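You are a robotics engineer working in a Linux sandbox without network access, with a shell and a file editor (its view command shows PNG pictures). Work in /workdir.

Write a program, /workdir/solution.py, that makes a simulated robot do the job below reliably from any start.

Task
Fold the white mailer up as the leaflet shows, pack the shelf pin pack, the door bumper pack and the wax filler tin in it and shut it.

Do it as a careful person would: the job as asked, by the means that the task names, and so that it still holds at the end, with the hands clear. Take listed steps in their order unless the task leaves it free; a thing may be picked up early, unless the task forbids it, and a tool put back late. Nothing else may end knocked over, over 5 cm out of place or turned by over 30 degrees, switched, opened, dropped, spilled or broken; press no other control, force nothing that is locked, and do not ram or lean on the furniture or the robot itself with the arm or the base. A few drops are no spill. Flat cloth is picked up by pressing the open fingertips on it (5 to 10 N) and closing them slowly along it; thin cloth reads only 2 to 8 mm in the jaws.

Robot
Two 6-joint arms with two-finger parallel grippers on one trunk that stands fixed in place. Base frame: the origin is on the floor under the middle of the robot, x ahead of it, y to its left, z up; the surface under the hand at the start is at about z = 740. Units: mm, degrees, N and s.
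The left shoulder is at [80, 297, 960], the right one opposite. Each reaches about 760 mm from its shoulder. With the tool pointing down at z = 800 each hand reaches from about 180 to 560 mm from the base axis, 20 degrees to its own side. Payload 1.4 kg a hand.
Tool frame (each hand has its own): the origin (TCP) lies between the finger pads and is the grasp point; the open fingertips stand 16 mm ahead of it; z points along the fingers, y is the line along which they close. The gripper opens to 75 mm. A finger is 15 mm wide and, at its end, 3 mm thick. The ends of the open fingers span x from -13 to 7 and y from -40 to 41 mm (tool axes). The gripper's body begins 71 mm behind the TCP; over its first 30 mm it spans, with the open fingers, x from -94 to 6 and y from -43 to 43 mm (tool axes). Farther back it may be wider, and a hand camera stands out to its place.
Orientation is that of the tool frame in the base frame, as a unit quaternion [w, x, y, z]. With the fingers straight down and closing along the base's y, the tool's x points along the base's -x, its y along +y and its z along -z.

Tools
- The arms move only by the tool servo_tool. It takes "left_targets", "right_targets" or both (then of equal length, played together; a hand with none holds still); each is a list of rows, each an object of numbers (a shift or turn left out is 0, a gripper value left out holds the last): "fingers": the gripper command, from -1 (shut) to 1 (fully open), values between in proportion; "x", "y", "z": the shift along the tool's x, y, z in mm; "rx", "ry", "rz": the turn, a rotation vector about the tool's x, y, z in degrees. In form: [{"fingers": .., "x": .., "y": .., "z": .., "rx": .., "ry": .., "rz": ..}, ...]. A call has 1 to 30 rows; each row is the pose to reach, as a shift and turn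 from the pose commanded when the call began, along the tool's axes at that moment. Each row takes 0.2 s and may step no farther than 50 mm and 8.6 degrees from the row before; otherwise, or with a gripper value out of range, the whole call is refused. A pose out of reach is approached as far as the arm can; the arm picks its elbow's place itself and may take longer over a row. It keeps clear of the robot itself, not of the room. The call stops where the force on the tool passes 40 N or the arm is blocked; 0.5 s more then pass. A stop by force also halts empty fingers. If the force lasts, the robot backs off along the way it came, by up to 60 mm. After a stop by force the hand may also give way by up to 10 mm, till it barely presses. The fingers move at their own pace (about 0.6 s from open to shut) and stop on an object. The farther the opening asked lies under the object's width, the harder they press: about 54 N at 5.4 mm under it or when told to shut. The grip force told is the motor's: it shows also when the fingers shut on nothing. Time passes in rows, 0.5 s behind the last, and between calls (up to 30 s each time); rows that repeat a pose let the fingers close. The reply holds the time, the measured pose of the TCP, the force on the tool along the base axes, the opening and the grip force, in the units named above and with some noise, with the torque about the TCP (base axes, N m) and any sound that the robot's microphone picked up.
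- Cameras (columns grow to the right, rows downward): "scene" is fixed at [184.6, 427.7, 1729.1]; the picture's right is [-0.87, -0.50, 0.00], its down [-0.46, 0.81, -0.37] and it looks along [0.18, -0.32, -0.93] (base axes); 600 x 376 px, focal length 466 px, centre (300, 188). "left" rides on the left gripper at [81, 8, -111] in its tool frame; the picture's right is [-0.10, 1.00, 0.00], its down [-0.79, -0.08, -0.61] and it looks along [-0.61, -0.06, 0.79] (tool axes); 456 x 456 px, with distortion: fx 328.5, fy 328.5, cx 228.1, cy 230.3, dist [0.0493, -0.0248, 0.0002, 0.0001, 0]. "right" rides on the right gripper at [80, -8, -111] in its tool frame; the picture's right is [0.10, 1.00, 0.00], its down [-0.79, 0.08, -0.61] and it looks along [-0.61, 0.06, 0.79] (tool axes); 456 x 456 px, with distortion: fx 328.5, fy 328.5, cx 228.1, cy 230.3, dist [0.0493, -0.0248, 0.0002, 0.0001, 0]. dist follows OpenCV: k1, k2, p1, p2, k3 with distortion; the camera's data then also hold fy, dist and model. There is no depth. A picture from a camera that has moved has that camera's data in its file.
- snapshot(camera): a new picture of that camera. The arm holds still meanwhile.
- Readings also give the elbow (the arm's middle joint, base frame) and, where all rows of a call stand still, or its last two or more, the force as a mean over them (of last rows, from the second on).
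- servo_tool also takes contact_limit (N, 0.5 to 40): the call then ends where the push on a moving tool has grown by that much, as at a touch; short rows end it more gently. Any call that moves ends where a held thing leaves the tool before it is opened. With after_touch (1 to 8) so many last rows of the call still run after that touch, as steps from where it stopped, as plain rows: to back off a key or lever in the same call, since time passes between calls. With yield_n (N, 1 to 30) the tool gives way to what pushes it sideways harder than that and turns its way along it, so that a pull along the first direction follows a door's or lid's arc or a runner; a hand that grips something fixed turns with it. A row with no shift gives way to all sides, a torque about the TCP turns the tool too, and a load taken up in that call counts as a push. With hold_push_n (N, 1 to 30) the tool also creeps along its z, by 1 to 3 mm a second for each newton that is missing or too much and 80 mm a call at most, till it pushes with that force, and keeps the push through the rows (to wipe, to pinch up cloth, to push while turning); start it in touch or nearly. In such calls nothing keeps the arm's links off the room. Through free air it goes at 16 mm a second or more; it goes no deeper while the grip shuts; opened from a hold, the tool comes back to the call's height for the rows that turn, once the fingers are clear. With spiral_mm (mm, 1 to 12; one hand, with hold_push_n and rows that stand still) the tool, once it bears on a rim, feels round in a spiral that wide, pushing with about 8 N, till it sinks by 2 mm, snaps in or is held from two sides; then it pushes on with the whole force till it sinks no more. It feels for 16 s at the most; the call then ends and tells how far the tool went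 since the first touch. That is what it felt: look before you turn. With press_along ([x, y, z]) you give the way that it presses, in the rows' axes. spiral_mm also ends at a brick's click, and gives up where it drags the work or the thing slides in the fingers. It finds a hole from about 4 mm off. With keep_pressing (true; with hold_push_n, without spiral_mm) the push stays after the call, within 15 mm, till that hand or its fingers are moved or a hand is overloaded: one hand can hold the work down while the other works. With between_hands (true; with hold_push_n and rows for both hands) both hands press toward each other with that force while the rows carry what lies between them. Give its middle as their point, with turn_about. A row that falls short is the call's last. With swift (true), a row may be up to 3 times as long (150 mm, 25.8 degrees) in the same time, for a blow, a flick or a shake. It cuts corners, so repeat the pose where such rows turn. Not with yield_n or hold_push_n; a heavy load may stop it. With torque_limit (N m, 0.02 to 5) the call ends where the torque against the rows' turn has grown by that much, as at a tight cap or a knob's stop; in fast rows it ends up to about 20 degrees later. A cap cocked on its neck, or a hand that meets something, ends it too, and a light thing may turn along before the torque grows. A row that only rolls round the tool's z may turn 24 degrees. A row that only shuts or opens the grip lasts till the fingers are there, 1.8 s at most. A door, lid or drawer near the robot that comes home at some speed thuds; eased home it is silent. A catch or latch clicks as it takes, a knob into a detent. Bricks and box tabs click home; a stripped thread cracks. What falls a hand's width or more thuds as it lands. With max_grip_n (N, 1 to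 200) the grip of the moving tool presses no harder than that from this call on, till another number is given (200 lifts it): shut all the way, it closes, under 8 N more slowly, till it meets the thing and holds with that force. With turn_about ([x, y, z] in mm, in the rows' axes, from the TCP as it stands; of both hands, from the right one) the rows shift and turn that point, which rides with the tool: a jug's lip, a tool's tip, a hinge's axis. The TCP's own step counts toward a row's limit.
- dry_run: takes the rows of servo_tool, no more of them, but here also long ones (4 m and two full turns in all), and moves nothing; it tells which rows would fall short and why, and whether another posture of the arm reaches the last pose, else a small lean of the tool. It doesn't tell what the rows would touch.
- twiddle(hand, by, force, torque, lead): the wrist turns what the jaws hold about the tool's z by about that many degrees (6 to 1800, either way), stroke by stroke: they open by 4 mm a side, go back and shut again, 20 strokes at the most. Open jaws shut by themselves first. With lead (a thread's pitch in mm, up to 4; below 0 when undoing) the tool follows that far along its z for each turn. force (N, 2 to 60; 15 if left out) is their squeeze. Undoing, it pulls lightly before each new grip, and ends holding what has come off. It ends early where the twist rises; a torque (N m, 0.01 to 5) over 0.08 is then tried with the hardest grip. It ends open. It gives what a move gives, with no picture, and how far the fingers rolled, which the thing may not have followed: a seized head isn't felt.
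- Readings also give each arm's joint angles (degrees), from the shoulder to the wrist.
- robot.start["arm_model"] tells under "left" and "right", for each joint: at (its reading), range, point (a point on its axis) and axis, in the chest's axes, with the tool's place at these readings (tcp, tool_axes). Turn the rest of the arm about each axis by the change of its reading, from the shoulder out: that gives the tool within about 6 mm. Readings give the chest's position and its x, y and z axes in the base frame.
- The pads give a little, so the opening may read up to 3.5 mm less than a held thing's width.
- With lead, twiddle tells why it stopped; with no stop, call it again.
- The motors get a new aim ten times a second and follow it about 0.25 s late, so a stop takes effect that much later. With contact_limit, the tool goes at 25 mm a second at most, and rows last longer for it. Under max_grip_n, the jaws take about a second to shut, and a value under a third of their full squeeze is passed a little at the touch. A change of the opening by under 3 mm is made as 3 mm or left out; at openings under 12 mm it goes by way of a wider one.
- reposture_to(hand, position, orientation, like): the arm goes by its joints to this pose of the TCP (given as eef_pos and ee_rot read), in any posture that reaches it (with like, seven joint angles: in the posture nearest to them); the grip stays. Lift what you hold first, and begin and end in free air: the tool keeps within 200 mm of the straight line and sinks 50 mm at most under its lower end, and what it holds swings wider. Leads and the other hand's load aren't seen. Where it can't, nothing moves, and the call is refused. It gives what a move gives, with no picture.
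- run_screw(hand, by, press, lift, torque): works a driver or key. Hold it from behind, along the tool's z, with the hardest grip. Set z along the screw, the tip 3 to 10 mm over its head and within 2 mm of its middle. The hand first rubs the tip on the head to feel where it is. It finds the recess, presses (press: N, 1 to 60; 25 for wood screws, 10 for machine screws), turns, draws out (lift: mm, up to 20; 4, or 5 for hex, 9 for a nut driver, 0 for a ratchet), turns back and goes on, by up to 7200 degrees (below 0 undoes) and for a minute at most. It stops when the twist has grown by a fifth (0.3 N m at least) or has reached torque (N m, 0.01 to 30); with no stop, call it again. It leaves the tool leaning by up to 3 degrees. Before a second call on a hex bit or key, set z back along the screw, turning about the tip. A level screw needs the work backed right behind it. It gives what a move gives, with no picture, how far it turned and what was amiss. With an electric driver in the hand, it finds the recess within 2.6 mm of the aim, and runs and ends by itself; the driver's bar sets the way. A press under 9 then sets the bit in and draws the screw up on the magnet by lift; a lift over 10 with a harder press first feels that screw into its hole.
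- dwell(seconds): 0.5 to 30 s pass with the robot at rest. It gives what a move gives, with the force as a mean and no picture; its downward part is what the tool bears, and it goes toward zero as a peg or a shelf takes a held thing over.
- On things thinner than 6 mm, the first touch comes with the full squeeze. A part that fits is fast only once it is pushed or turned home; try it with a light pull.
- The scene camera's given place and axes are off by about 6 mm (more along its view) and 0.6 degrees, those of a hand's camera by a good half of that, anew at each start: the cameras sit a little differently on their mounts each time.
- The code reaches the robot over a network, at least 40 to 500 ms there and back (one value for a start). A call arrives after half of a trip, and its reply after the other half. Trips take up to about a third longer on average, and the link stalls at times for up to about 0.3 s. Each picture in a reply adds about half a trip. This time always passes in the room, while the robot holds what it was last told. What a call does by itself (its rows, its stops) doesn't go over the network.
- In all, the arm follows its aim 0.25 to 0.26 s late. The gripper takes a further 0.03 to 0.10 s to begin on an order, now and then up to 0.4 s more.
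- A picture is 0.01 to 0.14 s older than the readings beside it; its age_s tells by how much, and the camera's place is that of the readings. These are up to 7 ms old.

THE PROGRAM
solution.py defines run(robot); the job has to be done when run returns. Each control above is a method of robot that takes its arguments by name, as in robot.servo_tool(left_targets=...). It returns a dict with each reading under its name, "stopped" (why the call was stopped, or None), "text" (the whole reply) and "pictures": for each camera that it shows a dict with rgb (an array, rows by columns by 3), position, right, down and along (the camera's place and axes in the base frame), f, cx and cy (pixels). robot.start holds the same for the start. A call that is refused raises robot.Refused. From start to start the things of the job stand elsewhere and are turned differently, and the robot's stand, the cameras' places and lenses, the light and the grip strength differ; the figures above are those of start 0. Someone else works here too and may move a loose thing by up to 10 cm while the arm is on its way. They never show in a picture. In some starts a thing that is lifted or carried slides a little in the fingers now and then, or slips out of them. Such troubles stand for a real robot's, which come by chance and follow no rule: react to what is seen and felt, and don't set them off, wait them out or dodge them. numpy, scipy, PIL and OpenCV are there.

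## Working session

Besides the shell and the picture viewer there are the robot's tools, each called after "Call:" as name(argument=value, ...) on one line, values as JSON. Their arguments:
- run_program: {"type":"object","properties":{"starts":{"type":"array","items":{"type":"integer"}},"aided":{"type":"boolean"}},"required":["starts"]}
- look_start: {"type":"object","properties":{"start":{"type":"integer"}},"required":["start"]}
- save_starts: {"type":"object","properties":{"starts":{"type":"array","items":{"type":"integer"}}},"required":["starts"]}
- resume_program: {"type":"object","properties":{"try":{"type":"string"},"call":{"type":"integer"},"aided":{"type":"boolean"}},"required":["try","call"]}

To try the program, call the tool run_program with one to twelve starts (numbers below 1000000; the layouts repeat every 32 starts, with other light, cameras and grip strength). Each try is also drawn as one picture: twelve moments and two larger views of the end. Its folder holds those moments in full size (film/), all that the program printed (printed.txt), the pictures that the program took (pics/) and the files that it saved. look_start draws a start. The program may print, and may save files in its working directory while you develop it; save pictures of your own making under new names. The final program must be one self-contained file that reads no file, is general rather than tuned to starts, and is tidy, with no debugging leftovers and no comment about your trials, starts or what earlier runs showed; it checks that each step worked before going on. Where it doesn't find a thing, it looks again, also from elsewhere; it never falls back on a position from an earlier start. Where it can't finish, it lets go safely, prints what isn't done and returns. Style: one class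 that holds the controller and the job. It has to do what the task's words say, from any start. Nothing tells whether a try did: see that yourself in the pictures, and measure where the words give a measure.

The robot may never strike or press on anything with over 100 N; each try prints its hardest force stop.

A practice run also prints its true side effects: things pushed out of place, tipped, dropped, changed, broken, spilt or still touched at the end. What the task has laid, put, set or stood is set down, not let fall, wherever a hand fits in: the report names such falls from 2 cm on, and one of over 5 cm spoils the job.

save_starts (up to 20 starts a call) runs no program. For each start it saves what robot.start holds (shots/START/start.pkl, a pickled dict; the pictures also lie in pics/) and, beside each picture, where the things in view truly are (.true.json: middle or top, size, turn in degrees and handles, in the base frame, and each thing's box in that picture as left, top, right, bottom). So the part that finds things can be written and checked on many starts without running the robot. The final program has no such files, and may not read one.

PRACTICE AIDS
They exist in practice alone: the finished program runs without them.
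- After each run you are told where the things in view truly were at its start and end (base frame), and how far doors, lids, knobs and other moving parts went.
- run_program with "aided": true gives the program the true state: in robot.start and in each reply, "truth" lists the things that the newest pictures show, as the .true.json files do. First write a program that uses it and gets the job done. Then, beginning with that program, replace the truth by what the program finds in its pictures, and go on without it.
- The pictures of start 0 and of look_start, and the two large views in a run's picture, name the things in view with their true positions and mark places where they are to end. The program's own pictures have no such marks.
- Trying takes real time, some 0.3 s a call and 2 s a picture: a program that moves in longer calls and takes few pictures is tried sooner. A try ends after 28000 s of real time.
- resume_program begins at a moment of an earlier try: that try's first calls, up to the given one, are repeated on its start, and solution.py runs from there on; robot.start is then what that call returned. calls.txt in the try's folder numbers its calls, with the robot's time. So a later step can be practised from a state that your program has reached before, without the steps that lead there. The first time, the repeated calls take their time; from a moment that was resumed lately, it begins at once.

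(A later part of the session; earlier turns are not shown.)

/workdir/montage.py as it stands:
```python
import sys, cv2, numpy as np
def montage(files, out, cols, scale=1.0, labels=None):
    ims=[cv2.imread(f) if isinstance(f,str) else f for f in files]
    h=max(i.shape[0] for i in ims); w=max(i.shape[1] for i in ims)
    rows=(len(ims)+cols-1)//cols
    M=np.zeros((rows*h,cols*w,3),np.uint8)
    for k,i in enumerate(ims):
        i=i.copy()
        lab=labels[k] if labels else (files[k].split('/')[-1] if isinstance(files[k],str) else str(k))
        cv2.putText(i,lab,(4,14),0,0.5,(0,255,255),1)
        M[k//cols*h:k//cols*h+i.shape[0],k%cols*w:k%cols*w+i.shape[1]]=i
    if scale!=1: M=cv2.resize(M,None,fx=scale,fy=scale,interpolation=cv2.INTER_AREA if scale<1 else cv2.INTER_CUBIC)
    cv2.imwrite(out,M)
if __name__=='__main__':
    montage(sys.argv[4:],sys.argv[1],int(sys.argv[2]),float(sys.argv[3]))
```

View /workdir/v/a.png

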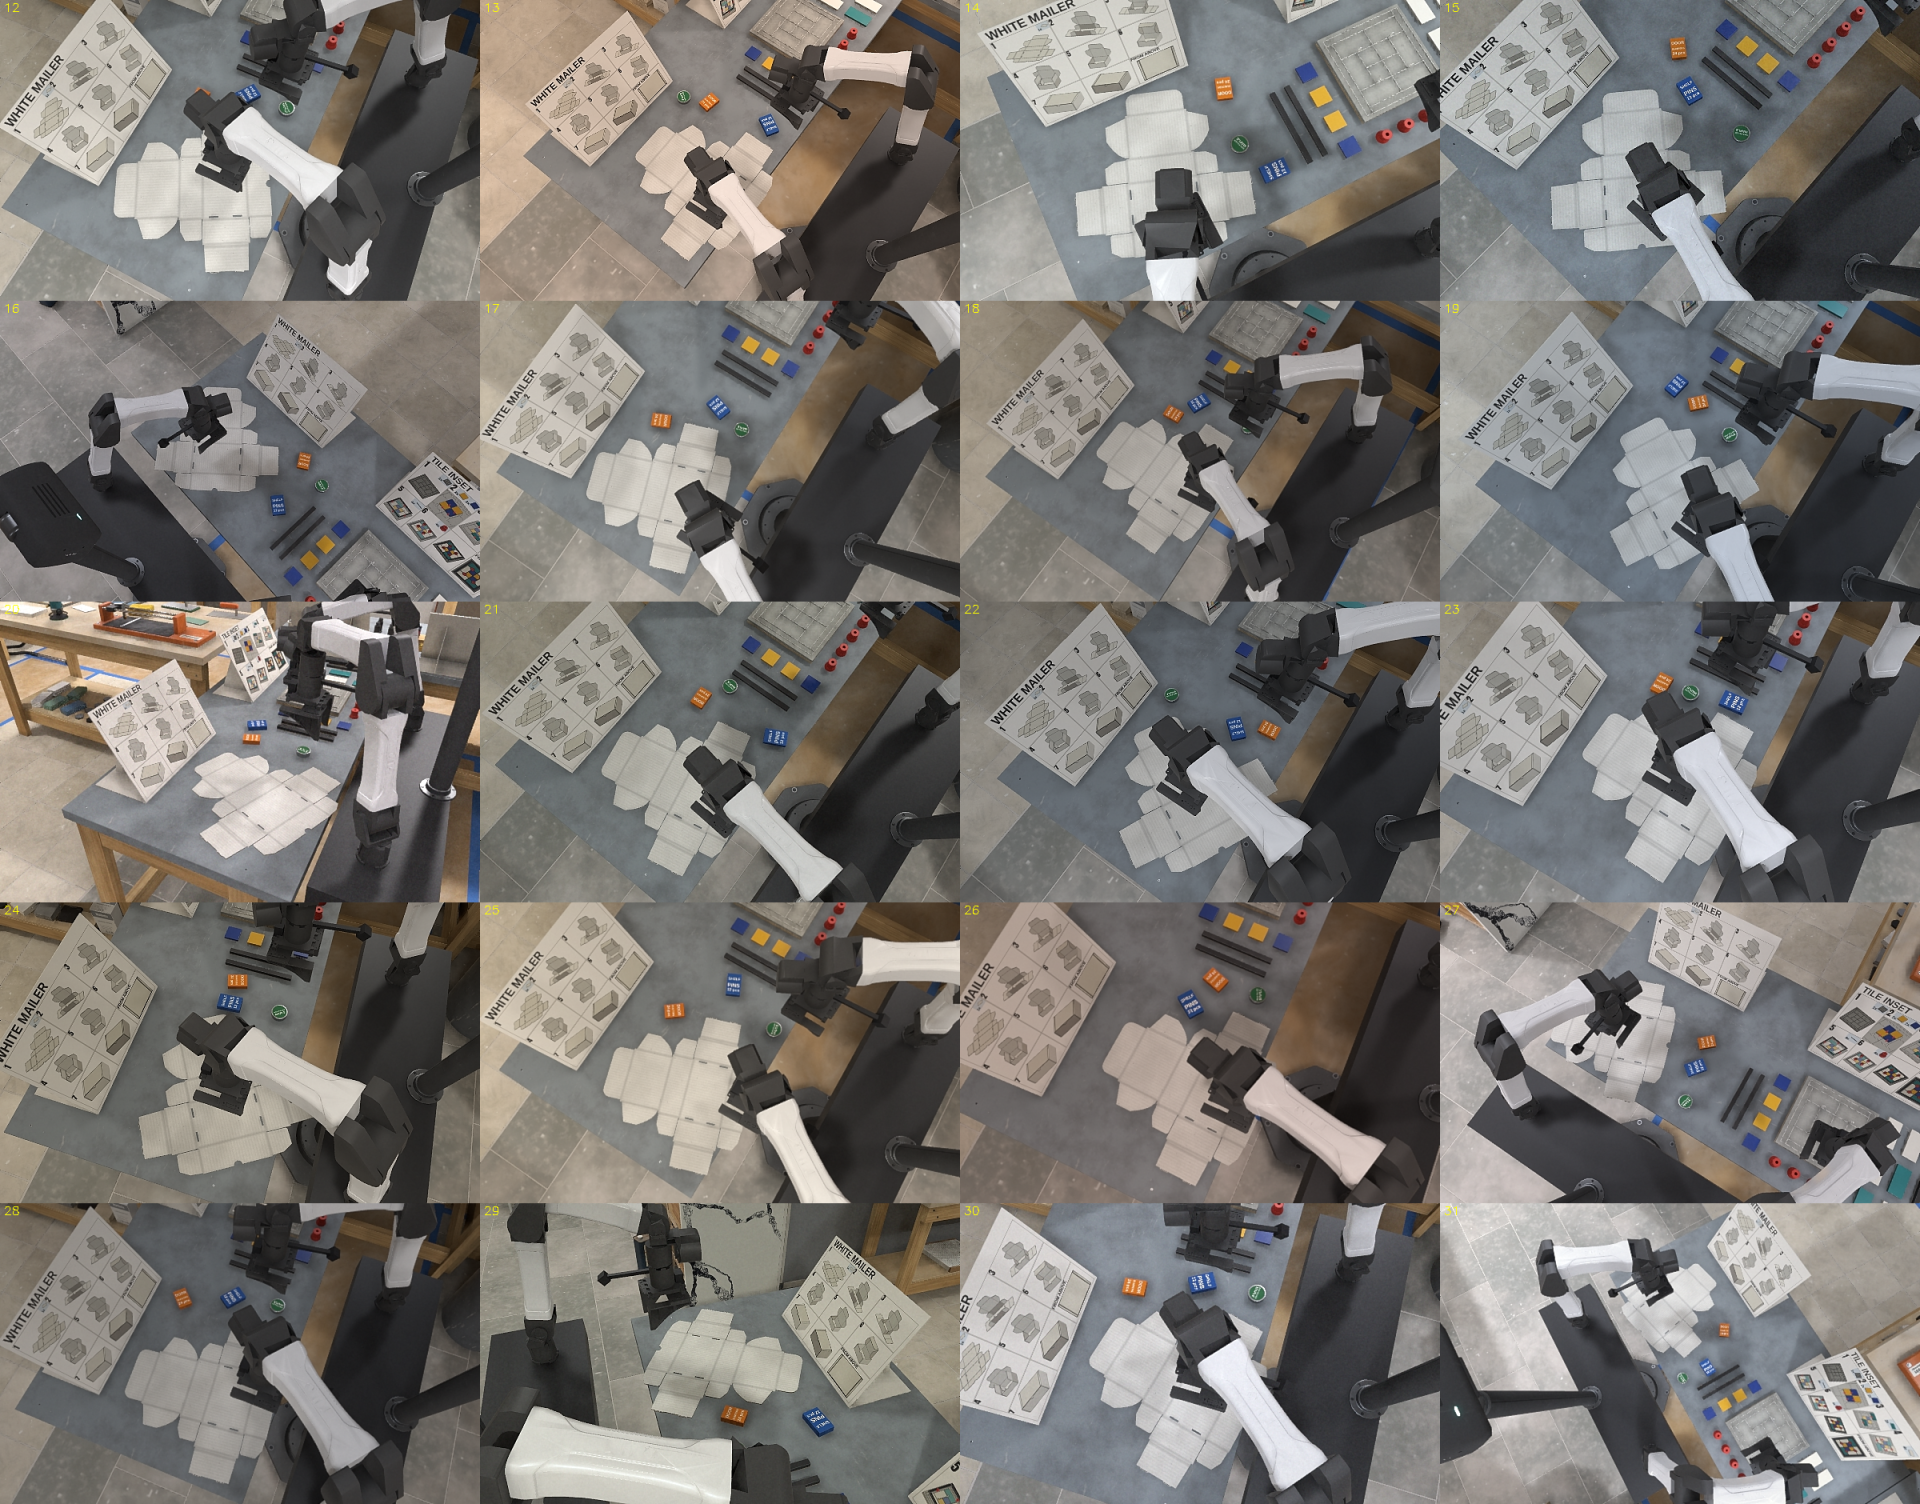

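```bash
cd /workdir; python3 -c "
import json,pickle,numpy as np,collections
A=collections.defaultdict(list)
ex={}
for i in range(32):
    T={}
    for c in ['scene','left','right']:
        for t in json.load(open(f'shots/{i}/pics/000_{c}.true.json'))['things']: T[t['name']]=t
    m=T['white mailer']; c=np.array(m['centre']); a=np.radians(m['yaw'])
    R=np.array([[np.cos(a),-np.sin(a),0],[np.sin(a),np.cos(a),0],[0,0,1]])
    for n,t in T.items():
        if n.startswith('white mailer '):
            ex[n]=t
            for k in ['centre','pivot','top']:
                if k in t: A[n,k].append(R.T@(np.array(t[k])-c))
            if 'handles' in t: A[n,'h'].append(R.T@(np.array(t['handles'][0])-c))
            if 'axis' in t: A[n,'axis'].append(R.T@np.array(t['axis']))
for k in sorted(A): print(k,len(A[k]),np.mean(A[k],0).round(1),np.std(A[k],0).round(1), ex[k[0]].get('shut_open'))
"
python3 -c "
from montage import *
montage([f'shots/{i}/pics/000_left.png' for i in [0,4,5,7,8,14,20,30]],'v/a.png',4,1,[str(i) for i in [0,4,5,7,8,14,20,30]])
"
```

```text
('white mailer back wall', 'axis') 22 [1. 0. 0.] [0. 0. 0.] [90.0, 0.0]
('white mailer back wall', 'centre') 22 [-0.1 94.2  0. ] [0.6 0.4 0. ] [90.0, 0.0]
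('white mailer back wall', 'pivot') 22 [-0.1 61.7  0. ] [0.5 0.4 0. ] [90.0, 0.0]
('white mailer front wall', 'axis') 29 [-1. -0.  0.] [0. 0. 0.] [90.0, 0.0]
('white mailer front wall', 'centre') 29 [  0.  -93.6   0. ] [0.6 0.4 0. ] [90.0, 0.0]
('white mailer front wall', 'pivot') 29 [  0.  -61.4   0. ] [0.5 0.3 0. ] [90.0, 0.0]
('white mailer inside', 'top') 32 [-0.1  4.   2. ] [0.4 0.3 0. ] None
('white mailer left back ear', 'axis') 14 [0. 1. 0.] [0. 0. 0.] [90.0, 0.0]
('white mailer left back ear', 'centre') 14 [-117.4   92.8    0. ] [0.7 0.8 0. ] [90.0, 0.0]
('white mailer left back ear', 'h') 14 [-139.2   88.9    0. ] [0.6 0.8 0. ] [90.0, 0.0]
('white mailer left back ear', 'pivot') 14 [-89.6  94.9   0. ] [0.6 0.6 0. ] [90.0, 0.0]
('white mailer left front ear', 'axis') 28 [-0.  1.  0.] [0. 0. 0.] [90.0, 0.0]
('white mailer left front ear', 'centre') 28 [-117.5  -92.7    0. ] [0.8 0.8 0. ] [90.0, 0.0]
('white mailer left front ear', 'h') 28 [-139.4  -88.7    0. ] [0.5 0.9 0. ] [90.0, 0.0]
('white mailer left front ear', 'pivot') 28 [-89.9 -94.8   0. ] [0.6 0.6 0. ] [90.0, 0.0]
('white mailer left inner wall', 'axis') 15 [0. 1. 0.] [0. 0. 0.] [90.0, 0.0]
('white mailer left inner wall', 'centre') 15 [-197.1    0.2    0. ] [0.3 1.3 0. ] [90.0, 0.0]
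('white mailer left inner wall', 'h') 15 [-221.3    0.3    0. ] [0.4 1.2 0. ] [90.0, 0.0]
('white mailer left inner wall', 'pivot') 15 [-165.1    0.2    0. ] [0.5 1.  0. ] [90.0, 0.0]
('white mailer left lid wing', 'axis') 4 [0. 1. 0.] [0. 0. 0.] [90.0, 0.0]
('white mailer left lid wing', 'centre') 4 [-105.4  187.6    0. ] [0.5 0.3 0. ] [90.0, 0.0]
('white mailer left lid wing', 'h') 4 [-129.1  200.4    0. ] [0.4 0.4 0. ] [90.0, 0.0]
('white mailer left lid wing', 'pivot') 4 [-80.9 185.4   0. ] [0.4 0.2 0. ] [90.0, 0.0]
('white mailer left outer wall', 'axis') 25 [-0.  1.  0.] [0. 0. 0.] [90.0, 0.0]
('white mailer left outer wall', 'centre') 25 [-1.261e+02  1.000e-01  0.000e+00] [0.5 0.7 0. ] [90.0, 0.0]
('white mailer left outer wall', 'pivot') 25 [-93.2   0.1   0. ] [0.4 0.6 0. ] [90.0, 0.0]
('white mailer left wall top', 'axis') 21 [0. 1. 0.] [0. 0. 0.] [90.0, 0.0]
('white mailer left wall top', 'centre') 21 [-161.9   -0.2    0. ] [0.4 1.  0. ] [90.0, 0.0]
('white mailer left wall top', 'pivot') 21 [-1.582e+02  1.000e-01  0.000e+00] [0.4 1.  0. ] [90.0, 0.0]
('white mailer lid', 'axis') 3 [ 1. -0.  0.] [0. 0. 0.] [90.0, 0.0]
('white mailer lid', 'centre') 3 [  0.5 186.3   0. ] [0.6 0.4 0. ] [90.0, 0.0]
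('white mailer lid', 'pivot') 3 [  0.3 126.4   0. ] [0.3 0.3 0. ] [90.0, 0.0]
('white mailer right back ear', 'axis') 10 [ 0. -1.  0.] [0. 0. 0.] [90.0, 0.0]
('white mailer right back ear', 'centre') 10 [117.4  92.8   0. ] [0.5 0.6 0. ] [90.0, 0.0]
('white mailer right back ear', 'h') 10 [139.3  88.9   0. ] [0.5 0.7 0. ] [90.0, 0.0]
('white mailer right back ear', 'pivot') 10 [89.8 94.9  0. ] [0.3 0.4 0. ] [90.0, 0.0]
('white mailer right front ear', 'axis') 26 [ 0. -1.  0.] [0. 0. 0.] [90.0, 0.0]
('white mailer right front ear', 'centre') 26 [117.4 -92.6   0. ] [0.7 0.6 0. ] [90.0, 0.0]
('white mailer right front ear', 'h') 26 [139.5 -88.6   0. ] [0.7 0.6 0. ] [90.0, 0.0]
('white mailer right front ear', 'pivot') 26 [ 90.  -94.6   0. ] [0.7 0.6 0. ] [90.0, 0.0]
('white mailer right inner wall', 'axis') 20 [-0. -1.  0.] [0. 0. 0.] [90.0, 0.0]
('white mailer right inner wall', 'centre') 20 [1.971e+02 1.000e-01 0.000e+00] [0.3 1.  0. ] [90.0, 0.0]
('white mailer right inner wall', 'h') 20 [2.213e+02 1.000e-01 0.000e+00] [0.4 1.  0. ] [90.0, 0.0]
('white mailer right inner wall', 'pivot') 20 [1.65e+02 1.00e-01 0.00e+00] [0.4 0.9 0. ] [90.0, 0.0]
('white mailer right lid wing', 'axis') 2 [-0. -1.  0.] [0. 0. 0.] [90.0, 0.0]
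('white mailer right lid wing', 'centre') 2 [106.6 187.1   0. ] [0.1 0.6 0. ] [90.0, 0.0]
('white mailer right lid wing', 'h') 2 [130.3 200.1   0. ] [0.  0.3 0. ] [90.0, 0.0]
('white mailer right lid wing', 'pivot') 2 [ 81.9 185.    0. ] [0.4 0.1 0. ] [90.0, 0.0]
('white mailer right outer wall', 'axis') 27 [ 0. -1.  0.] [0. 0. 0.] [90.0, 0.0]
('white mailer right outer wall', 'centre') 27 [126.    0.2   0. ] [0.4 0.6 0. ] [90.0, 0.0]
('white mailer right outer wall', 'pivot') 27 [93.2  0.1  0. ] [0.4 0.4 0. ] [90.0, 0.0]
('white mailer right wall top', 'axis') 22 [ 0. -1.  0.] [0. 0. 0.] [90.0, 0.0]
('white mailer right wall top', 'centre') 22 [1.618e+02 1.000e-01 0.000e+00] [0.4 0.8 0. ] [90.0, 0.0]
('white mailer right wall top', 'pivot') 22 [1.581e+02 1.000e-01 0.000e+00] [0.4 0.7 0. ] [90.0, 0.0]
```

View /workdir/v/a.png

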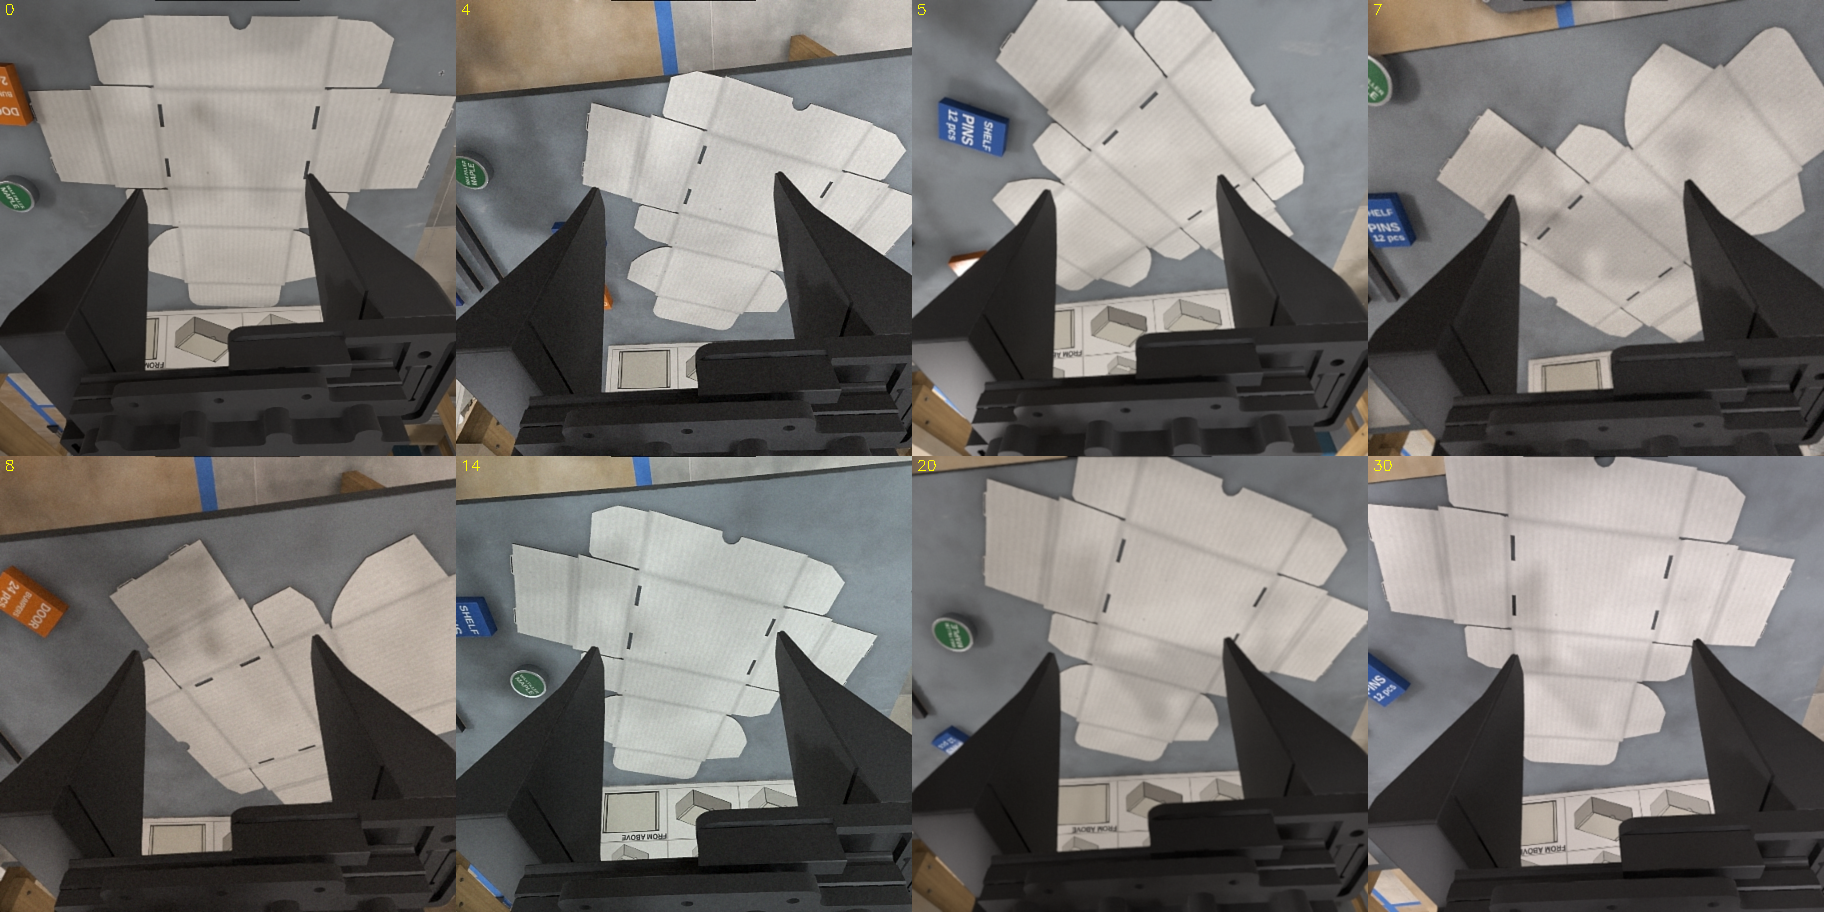

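```bash
cd /workdir
cat > kin.py <<'E'
import numpy as np
from scipy.spatial.transform import Rotation as Rot
def rotv(v): return Rot.from_rotvec(np.radians(v)).as_matrix()
def Rz(a): return rotv([0,0,a])
def Ry(a): return rotv([0,a,0])
def Rx(a): return rotv([a,0,0])
def pose(R=np.eye(3),p=(0,0,0)):
    T=np.eye(4);T[:3,:3]=R;T[:3,3]=p;return T
def fk(m,q,frames=False):
    T=np.eye(4);F=[]
    for i in range(7):
        a=np.array(m['axis'][i],float)
        if np.linalg.norm(a)>0:
            a/=np.linalg.norm(a)
            R=rotv(a*(q[i]-m['at'][i]));p=np.array(m['point'][i])
            T=T@pose(R,p-R@p)
        F.append(T)
    E=pose(np.array(m['tool_axes']).T,m['tcp'])
    C=pose(p=(0,0,960))
    return (C@T@E,[C@f for f in F]) if frames else C@T@E
E
python3 -c "
from kin import *
import pickle
np.set_printoptions(precision=2,suppress=True)
for s in [0,1,5]:
  d=pickle.load(open(f'shots/{s}/start.pkl','rb'))
  for h in ['left','right']:
    m=d['arm_model'][h]
    q=[0,0,0,90,90,90,0]
    T,F=fk(m,q,True)
    print(h,T[:3])
    for i in range(7): print(i,(F[i]@np.r_[m['point'][i],1])[:3],F[i][:3,:3]@m['axis'][i],m['range'][i])
" | head -42
```

```text
left [[  -1.     -0.     -0.    281.02]
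 [  -0.      1.     -0.    299.96]
 [   0.     -0.     -1.   1043.68]]
0 [ 60.  300.  919.1] [ 0.  0. -1.] [-148.0, 173.0]
1 [ 80.04 300.02 960.  ] [-0.  1.  0.] [-88.0, 118.0]
2 [ 80.04 300.02 960.  ] [0. 0. 0.] [0.0, 0.0]
3 [  80.    299.93 1224.04] [-0.  1.  0.] [2.0, 175.0]
4 [ 324.97  300.01 1284.02] [-0.  1.  0.] [-88.0, 88.0]
5 [ 364.51  299.99 1209.95] [ 1.  0. -0.] [2.0, 178.0]
6 [ 324.98  300.   1174.72] [0. 0. 1.] [-118.0, 118.0]
right [[  -1.      0.     -0.    281.03]
 [   0.      1.      0.   -299.95]
 [   0.      0.     -1.   1043.72]]
0 [  60.  -300.   919.1] [0. 0. 1.] [-148.0, 173.0]
1 [  79.95 -299.97  960.  ] [0. 1. 0.] [-88.0, 118.0]
2 [  79.95 -299.97  960.  ] [0. 0. 0.] [0.0, 0.0]
3 [  79.99 -299.96 1224.02] [0. 1. 0.] [2.0, 175.0]
4 [ 325.   -300.04 1284.04] [0. 1. 0.] [-88.0, 88.0]
5 [ 364.49 -300.06 1209.98] [-1.  0.  0.] [2.0, 178.0]
6 [ 325.   -299.99 1174.74] [-0.  0. -1.] [-118.0, 118.0]
left [[  -1.      0.      0.    280.95]
 [   0.      1.     -0.    299.98]
 [  -0.     -0.     -1.   1043.76]]
0 [ 60.  300.  919.1] [ 0.  0. -1.] [-148.0, 173.0]
1 [ 79.98 299.96 960.  ] [ 0.  1. -0.] [-88.0, 118.0]
2 [ 79.98 299.96 960.  ] [0. 0. 0.] [0.0, 0.0]
3 [  80.01  300.02 1224.03] [ 0.  1. -0.] [2.0, 175.0]
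4 [ 324.96  299.99 1284.05] [ 0.  1. -0.] [-88.0, 88.0]
5 [ 364.46  299.96 1210.07] [ 1. -0.  0.] [2.0, 178.0]
6 [ 324.93  299.99 1174.75] [-0.  0.  1.] [-118.0, 118.0]
right [[  -1.     -0.      0.    280.97]
 [  -0.      1.      0.   -299.91]
 [  -0.      0.     -1.   1043.73]]
0 [  60.  -300.   919.1] [0. 0. 1.] [-148.0, 173.0]
1 [  80.01 -300.02  960.  ] [-0.  1. -0.] [-88.0, 118.0]
2 [  80.01 -300.02  960.  ] [0. 0. 0.] [0.0, 0.0]
3 [  80.01 -299.95 1224.03] [-0.  1. -0.] [2.0, 175.0]
4 [ 324.99 -299.93 1284.  ] [-0.  1.  0.] [-88.0, 88.0]
5 [ 364.5  -299.97 1210.04] [-1. -0.  0.] [2.0, 178.0]
6 [ 324.96 -299.95 1174.7 ] [ 0.  0. -1.] [-118.0, 118.0]
left [[  -1.     -0.     -0.    281.01]
 [  -0.      1.     -0.    299.98]
```

```bash
cd /workdir; cat > lib.py <<'E'
import numpy as np, cv2, time, pickle
from scipy.spatial.transform import Rotation as Rot
np.set_printoptions(precision=1,suppress=True,linewidth=200)
def rotv(v): return Rot.from_rotvec(np.radians(np.asarray(v,float))).as_matrix()
def vecr(R): return np.degrees(Rot.from_matrix(R).as_rotvec())
def Rz(a): return rotv([0,0,a])
def Ry(a): return rotv([0,a,0])
def Rx(a): return rotv([a,0,0])
def unit(v):
    v=np.asarray(v,float); return v/np.linalg.norm(v)
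def pose(R=np.eye(3),p=(0,0,0)):
    T=np.eye(4);T[:3,:3]=R;T[:3,3]=p;return T
def inv(T): return pose(T[:3,:3].T,-T[:3,:3].T@T[:3,3])
def ap(T,p): return np.asarray(p,float)@T[:3,:3].T+T[:3,3]
def quatR(q): return Rot.from_quat([q[1],q[2],q[3],q[0]]).as_matrix()
def Rquat(R):
    q=Rot.from_matrix(R).as_quat(); return [float(q[3]),float(q[0]),float(q[1]),float(q[2])]
DOWN=np.diag([-1.,1,-1])
def aim(z,x):
    z=unit(z); x=np.asarray(x,float); x=unit(x-z*(x@z)); return np.c_[x,np.cross(z,x),z]
def lerp(A,B,t):
    return pose(A[:3,:3]@rotv(t*vecr(A[:3,:3].T@B[:3,:3])),A[:3,3]*(1-t)+B[:3,3]*t)
SIDE={'left':1,'right':-1}
LIM=np.array([[-148,173],[-88,118],[2,175],[-88,88],[2,178],[-118,118]],float)
def ik(h,T):
    """joint angles (6), reach slack mm"""
    s=SIDE[h]; R=T[:3,:3]
    W=T[:3,3]-R@[44,0,166.3]-[60,300*s,960]
    az=np.degrees(np.arctan2(W[1],W[0])); L=Rz(-az)@R; r=np.hypot(W[0],W[1])-20
    z=L[:,2]
    yaw=np.degrees(np.arcsin(np.clip(z[1],-1,1))); th=np.degrees(np.arctan2(-z[0],-z[2]))
    M=(Ry(th)@Rx(yaw)).T@L@DOWN
    roll=np.degrees(np.arctan2(M[1,0],M[0,0]))
    a=r+74*np.sin(np.radians(th)); b=W[2]+74*np.cos(np.radians(th)); D=np.hypot(a,b)
    l1,l2=264,np.hypot(245,60)
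    c=np.clip((l1*l1+D*D-l2*l2)/(2*l1*D),-1,1); e=np.clip((D*D-l1*l1-l2*l2)/(2*l1*l2),-1,1)
    q2=np.degrees(np.arctan2(a,b)-np.arccos(c)); q4=np.degrees(np.arccos(e)+np.arctan2(60,245))
    q5=th-q2-q4+180
    return np.array([-s*az,q2,q4,q5,90+s*yaw,s*roll]), l1+l2-D
def margin(h,T):
    q,sl=ik(h,T); return min((q-LIM[:,0]).min(),(LIM[:,1]-q).min(),sl/2)
def fk(h,q,frames=False):
    s=SIDE[h]
    A=pose(Rz(-s*q[0]),[60,300*s,960]); B=A@pose(Ry(q[1]),[20,0,0]); C=B@pose(Ry(q[2]-90),[0,0,264])
    D=C@pose(Ry(q[3]-90),[245,0,60]); E=D@pose(Rx(s*(q[4]-90)),[0,0,-74]); F=E@pose(Rz(s*q[5])@DOWN)
    G=F@pose(p=[44,0,166.3])
    return [A,B,C,D,E,F,G] if frames else G
def q6(r,h): 
    q=r[h+'_joint angles']; return np.array([q[0],q[1],q[3],q[4],q[5],q[6]])
def read(r,h): return pose(quatR(r[h+'_ee_rot']),r[h+'_eef_pos'])
class Ctl:
    def __init__(s,robot):
        s.r=robot; s.last=robot.start
        s.cmd={h:read(robot.start,h) for h in SIDE}
        s.n=0
    def T(s,h): return read(s.last,h)
    def rows(s,h,Ts,fs):
        out=[]
        for T,f in zip(Ts,fs):
            D=inv(s.cmd[h])@T; v=vecr(D[:3,:3])
            d=dict(zip(['x','y','z','rx','ry','rz'],map(float,np.r_[D[:3,3],v])))
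            if f is not None: d['fingers']=float(f)
            out.append(d)
        return out
    def play(s,paths,fing={},**kw):
        n=len(next(iter(paths.values())))
        for i in range(0,n,30):
            a={}
            for h,P in paths.items():
                f=fing.get(h); f=f[i:i+30] if isinstance(f,list) else [f]*30
                a[h+'_targets']=s.rows(h,P[i:i+30],f)
            s.last=s.r.servo_tool(**a,**kw); s.n+=1
            for h,P in paths.items(): s.cmd[h]=P[i:i+30][-1]
            if s.last['stopped']:
                print('STOP',s.n,s.last['stopped'])
                for h in paths: s.cmd[h]=s.T(h)
                break
        return s.last
    def go(s,goals,fing={},step=40,turn=8,**kw):
        """goals: hand -> pose or list of poses (equal length)"""
        goals={h:(g if isinstance(g,list) else [g]) for h,g in goals.items()}
        paths={h:[] for h in goals}; cur=dict(s.cmd)
        for k in range(len(next(iter(goals.values())))):
            n=1
            for h,G in goals.items():
                D=inv(cur[h])@G[k]
                n=max(n,int(np.ceil(np.linalg.norm(D[:3,3])/step)),int(np.ceil(np.linalg.norm(vecr(D[:3,:3]))/turn)))
            for h,G in goals.items():
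                paths[h]+=[lerp(cur[h],G[k],(i+1)/n) for i in range(n)]; cur[h]=G[k]
        return s.play(paths,fing,**kw)
    def show(s,tag,hands=SIDE):
        for h in hands:
            T=s.T(h);C=s.cmd[h]
            print(f'[{s.n}] {tag} {h[0]} t={s.last["time_s"]:.1f} p',T[:3,3],'err',T[:3,3]-C[:3,3],vecr(T[:3,:3]@C[:3,:3].T),'F',s.last[h+'_force'],'gap',s.last[h+'_finger_gap'],s.last[h+'_grip_force'])
    def snap(s,cam):
        s.last=s.r.snapshot(camera=cam); s.n+=1; return s.last
E
python3 -c "
from lib import *
for s in [0,1,5]:
  d=pickle.load(open(f'shots/{s}/start.pkl','rb'))
  for h in SIDE:
    print(q6(d,h),ik(h,read(d,h)),fk(h,q6(d,h))[:3,3],d[h+'_eef_pos'])
q=np.array([20,30,80,40,60,30.]);print(ik('right',fk('right',q)),ik('left',fk('left',q)))
import kin
print(kin.fk(d['arm_model']['right'],[20,30,0,80,40,60,30])-fk('right',q))
print(kin.fk(d['arm_model']['left'],[20,30,0,80,40,60,30])-fk('left',q))
"
cat > mk.sh <<'E'
#!/bin/bash
cat "$@" > /workdir/solution.py
E
chmod +x mk.sh; mkdir -p ex
cat > ex/e1.py <<'E'
def run(robot):
    import os,sys
    print(os.getcwd(),[a for a in dir(robot) if not a.startswith('_')])
    c=Ctl(robot)
    print(robot.start.keys())
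    r=c.go({'left':pose(DOWN,[380,250,900])})
    print(r['text']); print(r.keys(), r['pictures'].keys()); c.show('a')
    r=c.snap('left'); print(r['text']); print(r['truth'])
    # leaflet
    R=Ry(-35)@DOWN
    c.go({'left':pose(R,[560,250,900])}); c.show('b'); c.snap('left')
    R=Ry(-20)@DOWN
    c.go({'left':pose(R,[560,230,880])}); c.show('b'); c.snap('left')
    r=robot.dry_run(left_targets=[{'z':400}]); print(r)
    r=robot.dwell(seconds=1); print(r['text'])
    r=c.snap('scene')
E
./mk.sh lib.py ex/e1.py
```

```text
[ 8.9  3.7 97.1 79.1 89.7  8.9] (array([ 8.9,  3.6, 97.2, 79.1, 89.7,  8.8]), np.float64(130.81038886414456)) [301.7 254.4 996.1] [301.5, 254.4, 996.2]
[46.5 22.2 74.6 82.8 90.3 46.3] (array([46.5, 22.3, 74.4, 82.9, 90.3, 46.3]), np.float64(70.67274390433852)) [272.6 -31.1 994.3] [272.7, -30.9, 994.2]
[21.3 21.  85.9 72.8 89.4 21.1] (array([21.3, 21.1, 85.8, 72.9, 89.5, 21.1]), np.float64(98.53080925362775)) [358.  165.  952.3] [358.2, 164.9, 952.1]
[31.4 16.2 84.3 79.5 89.7 31.2] (array([31.3, 16.2, 84.4, 79.4, 89.6, 31.1]), np.float64(94.91778508559855)) [ 310.4 -119.4  987.7] [310.4, -119.5, 987.4]
[22.9  2.3 93.7 84.8 89.8 22.8] (array([22.9,  2.3, 93.7, 84.8, 89.8, 22.8]), np.float64(120.44612830963092)) [ 271.1  191.7 1018.2] [271.3, 191.7, 1018.2]
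[-25.9  24.9  80.5  74.   90.8 -25.9] (array([-25.9,  24.9,  80.5,  73.9,  90.8, -25.9]), np.float64(85.16797295471207)) [ 362.  -470.6  951.8] [362.0, -470.8, 951.9]
(array([20., 30., 80., 40., 60., 30.]), np.float64(83.82484294591336)) (array([20., 30., 80., 40., 60., 30.]), np.float64(83.82484294591336))
[[-0.  -0.  -0.  -0. ]
 [-0.  -0.   0.   0. ]
 [ 0.   0.   0.   0.1]
 [ 0.   0.   0.   0. ]]
[[-0. -0. -0. -0.]
 [-0. -0.  0.  0.]
 [ 0. -0. -0.  0.]
 [ 0.  0.  0.  0.]]
```

Call:
run_program(starts=[0], aided=true)

```text
start 0: the program ran to its end; ended at 7 s after 9 calls; force stops 0; side effects: none; picture: runs/003_start0/film.png
truly, at the start (base frame, mm): white mailer middle [386.0, 249.0, 741.0], turned -96.0 degrees; shelf pin pack middle [338.0, -136.0, 749.0], turned 88.0 degrees; white mailer inside top [390.0, 249.0, 743.0], turned -96.0 degrees; door bumper pack middle [306.0, 1.0, 748.0], turned -98.0 degrees; wax filler tin middle [428.0, -44.0, 749.0], turned 5.0 degrees; white mailer front wall middle [293.0, 259.0, 741.0], turned to 0.0 degrees (shut 90.0, open 0.0); white mailer right front ear middle [281.0, 142.0, 741.0], turned to -0.0 degrees (shut 90.0, open 0.0); white mailer left front ear middle [306.0, 376.0, 741.0], turned to -0.0 degrees (shut 90.0, open 0.0); white mailer right inner wall middle [365.0, 53.0, 741.0], turned to 0.0 degrees (shut 90.0, open 0.0); white mailer right outer wall middle [373.0, 124.0, 741.0], turned to 0.0 degrees (shut 90.0, open 0.0); white mailer right wall top middle [369.0, 88.0, 741.0], turned to 0.0 degrees (shut 90.0, open 0.0); white mailer left outer wall middle [399.0, 375.0, 741.0], turned to 0.0 degrees (shut 90.0, open 0.0); black liner middle [400.0, -185.0, 747.0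], turned 0.0 degrees; white mailer back wall middle [479.0, 240.0, 741.0], turned to -0.0 degrees (shut 90.0, open 0.0); white mailer left wall top middle [402.0, 410.0, 741.0], turned to 0.0 degrees (shut 90.0, open 0.0); white mailer right back ear middle [466.0, 123.0, 741.0], turned to 0.0 degrees (shut 90.0, open 0.0)
truly, at the end (base frame, mm): white mailer middle [386.0, 249.0, 741.0], turned -96.0 degrees; shelf pin pack middle [338.0, -136.0, 749.0], turned 88.0 degrees; white mailer inside top [390.0, 249.0, 743.0], turned -96.0 degrees; door bumper pack middle [306.0, 1.0, 748.0], turned -98.0 degrees; wax filler tin middle [428.0, -44.0, 749.0], turned 5.0 degrees; white mailer lid middle [571.0, 230.0, 741.0], turned to -0.0 degrees (shut 90.0, open 0.0); white mailer back wall middle [479.0, 240.0, 741.0], turned to -0.0 degrees (shut 90.0, open 0.0); white mailer tuck flap middle [659.0, 221.0, 741.0], turned to -0.0 degrees (shut 90.0, open 0.0); white mailer left lid wing middle [583.0, 336.0, 741.0], turned to 0.0 degrees (shut 90.0, open 0.0); white mailer right lid wing middle [561.0, 124.0, 741.0], turned to 0.0 degrees (shut 90.0, open 0.0); white mailer left back ear middle [490.0, 357.0, 741.0], turned to 0.0 degrees (shut 90.0, open 0.0); white mailer right back ear middle [466.0, 123.0, 741.0], turned to 0.0 degrees (shut 90.0, open 0.0); mailer leaflet middle [789.0, 165.0, 873.0], turned -90.0 degrees; white mailer left outer wall middle [399.0, 375.0, 741.0], turned to 0.0 degrees (shut 90.0, open 0.0); white mailer right outer wall middle [373.0, 124.0, 741.0], turned to 0.0 degrees (shut 90.0, open 0.0); white mailer left wall top middle [402.0, 410.0, 741.0], turned to 0.0 degrees (shut 90.0, open 0.0)
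truly, parts that move: white mailer front wall turns from 90 (shut) to 0 (open) degrees: 0 at the start, 0 to 0 on the way, 0 at the end; white mailer right front ear turns from 90 (shut) to 0 (open) degrees: -0 at the start, -0 to -0 on the way, -0 at the end; white mailer left front ear turns from 90 (shut) to 0 (open) degrees: -0 at the start, -0 to -0 on the way, -0 at the end; white mailer right inner wall turns from 90 (shut) to 0 (open) degrees: 0 at the start, 0 to 0 on the way, 0 at the end; white mailer right outer wall turns from 90 (shut) to 0 (open) degrees: 0 at the start, 0 to 0 on the way, 0 at the end; white mailer right wall top turns from 90 (shut) to 0 (open) degrees: 0 at the start, 0 to 0 on the way, 0 at the end; white mailer left outer wall turns from 90 (shut) to 0 (open) degrees: 0 at the start, 0 to 0 on the way, 0 at the end; white mailer back wall turns from 90 (shut) to 0 (open) degrees: -0 at the start, -0 to -0 on the way, -0 at the end
]], 'moves': 'turns', 'axis': [-0.1, -0.99, 0.0], 'pivot': [631.0, 224.0, 741.0], 'now': -0.0, 'shut_open': [90.0, 0.0]}, {'name': 'white mailer left lid wing', 'centre': [583.0, 336.0, 741.0], 'handles': [[598.0, 358.0, 741.0]], 'moves': 'turns', 'axis': [0.99, -0.1, 0.0], 'pivot': [578.0, 312.0, 741.0], 'now': 0.0, 'shut_open': [90.0, 0.0]}, {'name': 'white mailer right lid wing', 'centre': [561.0, 124.0, 741.0], 'handles': [[571.0, 100.0, 741.0]], 'moves': 'turns', 'axis': [-0.99, 0.1, 0.0], 'pivot': [561.0, 149.0, 741.0], 'now': 0.0, 'shut_open': [90.0, 0.0]}, {'name': 'white mailer left back ear', 'centre': [490.0, 357.0, 741.0], 'handles': [[488.0, 379.0, 741.0]], 'moves': 'turns', 'axis': [0.99, -0.1, 0.0], 'pivot': [489.0, 329.0, 741.0], 'now': 0.0, 'shut_open': [90.0, 0.0]}, {'name': 'white mailer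 right back ear', 'centre': [466.0, 123.0, 741.0], 'handles': [[460.0, 102.0, 741.0]], 'moves': 'turns', 'axis': [-0.99, 0.1, 0.0], 'pivot': [471.0, 150.0, 741.0], 'now': 0.0, 'shut_open': [90.0, 0.0]}, {'name': 'mailer leaflet', 'centre': [789.0, 165.0, 873.0], 'size': [420.0, 193.0, 265.0], 'yaw': -90.0, 'tilt': 0, 'foot_top_z': [740.0, 1005.0]}, {'name': 'white mailer left outer wall', 'centre': [399.0, 375.0, 741.0], 'moves': 'turns', 'axis': [0.99, -0.1, 0.0], 'pivot': [395.0, 342.0, 741.0], 'now': 0.0, 'shut_open': [90.0, 0.0]}, {'name': 'white mailer right outer wall', 'centre': [373.0, 124.0, 741.0], 'moves': 'turns', 'axis': [-0.99, 0.1, 0.0], 'pivot': [376.0, 157.0, 741.0], 'now': 0.0, 'shut_open': [90.0, 0.0]}, {'name': 'white mailer left wall top', 'centre': [402.0, 410.0, 741.0], 'moves': 'turns', 'axis': [0.99, -0.1, 0.0], 'pivot': [402.0, 407.0, 741.0], 'now': 0.0, 'shut_open': [90.0, 0.0]}], 'pictures': {}}
time_s: 6.8
left_eef_pos: [562.3, 233.0, 883.4]
left_ee_rot: [0.178, -0.001, 0.984, 0.001]
left_force: [-2.6, 0.7, -0.4]
left_mean force: [-3.42, 1.03, -0.62]
left_torque: [0.02, -0.01, 0.0]
left_finger_gap: 75.0
left_grip_force: 0.0
left_joint angles: [7.9, 46.8, 0.0, 60.8, 52.1, 92.9, 7.5]
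left_elbow: [270.0, 270.8, 1140.8]
right_eef_pos: [272.7, -31.0, 994.2]
right_ee_rot: [0.004, -0.002, 1.0, 0.0]
right_force: [-0.4, 0.6, 0.1]
right_mean force: [0.05, 0.11, 0.0]
right_torque: [0.0, 0.03, -0.02]
right_finger_gap: 75.0
right_grip_force: 0.0
right_joint angles: [46.5, 22.2, 0.0, 74.6, 82.8, 90.4, 46.3]
right_elbow: [142.0, -213.0, 1204.0]
chest position: [0.0, 0.0, 959.9]
chest axes: [[1.0, 0.0, 0.0], [0.0, 1.0, 0.0], [0.0, 0.0, 1.0]]
```

```bash
cd /workdir/runs/003_start0; ls . pics film; cat calls.txt; cut -c1-400 printed.txt | grep -v '^right_\|^chest' | head -60
```

```text
.:
calls.txt
film
film.png
pics
printed.txt
solution.py

film:
00_0s.png
01_0s.png
02_5s.png
03_5s.png
04_5s.png
05_5s.png
06_7s.png
07_7s.png
08_7s.png
09_7s.png
10_7s.png
11_7s.png

pics:
000_left.json
000_left.png
000_right.json
000_right.png
000_scene.json
000_scene.png
002_left.json
002_left.png
004_left.json
004_left.png
006_left.json
006_left.png
010_scene.json
010_scene.png
1 1.4 s servo_tool
2 1.6 s snapshot
3 3.3 s servo_tool
4 3.5 s snapshot
5 4.7 s servo_tool
6 4.9 s snapshot
7 5.1 s dry_run
8 6.8 s dwell
9 6.9 s snapshot
/workdir/runs/003_start0 ['Refused', 'start']
dict_keys(['stopped', 'text', 'time_s', 'left_eef_pos', 'left_ee_rot', 'left_force', 'left_torque', 'left_finger_gap', 'left_grip_force', 'left_joint angles', 'left_elbow', 'right_eef_pos', 'right_ee_rot', 'right_force', 'right_torque', 'right_finger_gap', 'right_grip_force', 'right_joint angles', 'right_elbow', 'chest position', 'chest axes', 'truth', 'pictures', 'arm_model'])
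time_s: 1.4
left_eef_pos: [373.1, 248.7, 901.1]
left_ee_rot: [-0.003, -0.001, 1.0, 0.0]
left_force: [-2.7, 0.2, -0.8]
left_torque: [-0.04, 0.04, -0.02]
left_finger_gap: 75.0
left_grip_force: 0.1
left_joint angles: [8.1, 21.8, 0.0, 96.7, 61.8, 89.9, 8.3]
left_elbow: [177.0, 282.8, 1205.0]
left joints allow a turn about the tool's z of: [130.0, -110.0]
dict_keys(['stopped', 'text', 'time_s', 'left_eef_pos', 'left_ee_rot', 'left_force', 'left_torque', 'left_finger_gap', 'left_grip_force', 'left_joint angles', 'left_elbow', 'right_eef_pos', 'right_ee_rot', 'right_force', 'right_torque', 'right_finger_gap', 'right_grip_force', 'right_joint angles', 'right_elbow', "left joints allow a turn about the tool's z of", 'chest position', 'chest axes', 'tru
[1] a l t=1.4 p [373.1 248.7 901.1] err [-6.9 -1.3  1.1] [-0.   0.3  0.1] F [-2.7, 0.2, -0.8] gap 75.0 0.1
[1] a r t=1.4 p [272.8 -31.  994.2] err [ 0.1 -0.1  0. ] [0. 0. 0.] F [0.0, -0.5, -0.8] gap 75.0 0.0
taken
[{'name': 'white mailer', 'centre': [386.0, 249.0, 741.0], 'size': [186.0, 123.0, 3.0], 'yaw': -96.0, 'tilt': 0, 'foot_top_z': [740.0, 743.0]}, {'name': 'shelf pin pack', 'centre': [338.0, -136.0, 749.0], 'size': [45.0, 70.0, 18.0], 'yaw': 88.0, 'tilt': 0, 'foot_top_z': [740.0, 758.0]}, {'name': 'white mailer inside', 'top': [390.0, 249.0, 743.0], 'size': [142.0, 96.0], 'yaw': -96.0}, {'name': 'do
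[3] b l t=3.3 p [558.6 248.3 901.1] err [-1.4 -1.7  1.1] [-0.4  0.7 -0.1] F [-3.7, 0.3, -0.6] gap 75.0 0.0
[3] b r t=3.3 p [272.7 -31.  994.2] err [ 0.  -0.1  0. ] [0. 0. 0.] F [-0.2, -0.4, 0.5] gap 75.0 0.1
[5] b l t=4.7 p [561.2 233.4 883.7] err [1.2 3.4 3.7] [ 0.1 -0.5  0.1] F [-7.3, 0.7, -1.7] gap 75.0 0.0
[5] b r t=4.7 p [272.9 -31.1 994.2] err [ 0.2 -0.2  0. ] [0. 0. 0.] F [0.5, -1.0, 0.2] gap 75.0 0.0
{'stopped': None, 'text': 'left hand would fall short: row 1 (row 1: the arm is stretched; short by 188.0 mm and 0.0 degrees; no clear posture reaches the last pose from here)', 'left hand would fall short': 'row 1 (row 1: the arm is stretched; short by 188.0 mm and 0.0 degrees; no clear posture reaches the last pose from here)', 'truth': [{'name': 'white mailer', 'centre': [386.0, 249.0, 741.0], 
time_s: 6.8
left_eef_pos: [562.3, 233.0, 883.4]
left_ee_rot: [0.178, -0.001, 0.984, 0.001]
left_force: [-2.6, 0.7, -0.4]
left_mean force: [-3.42, 1.03, -0.62]
left_torque: [0.02, -0.01, 0.0]
left_finger_gap: 75.0
left_grip_force: 0.0
left_joint angles: [7.9, 46.8, 0.0, 60.8, 52.1, 92.9, 7.5]
left_elbow: [270.0, 270.8, 1140.8]
```

View /workdir/runs/003_start0/film.png

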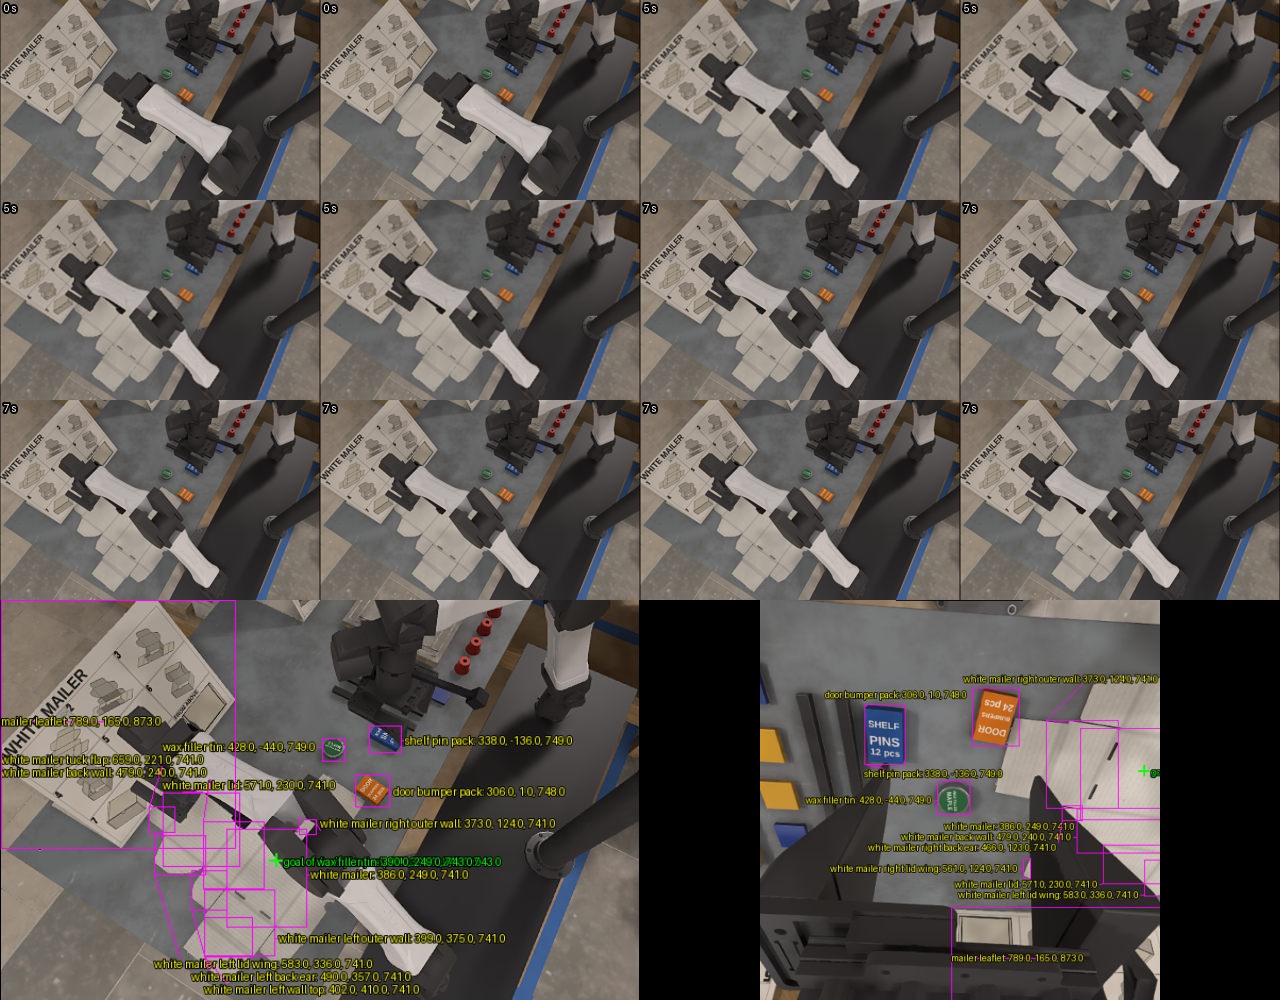

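```bash
cd /workdir; python3 -c "
from montage import *
ims=[cv2.rotate(cv2.imread(f'runs/003_start0/pics/{k}_left.png'),cv2.ROTATE_180) for k in ['004','006']]
montage(ims,'v/a.png',2,2)
"
```

```text
(no output)
```

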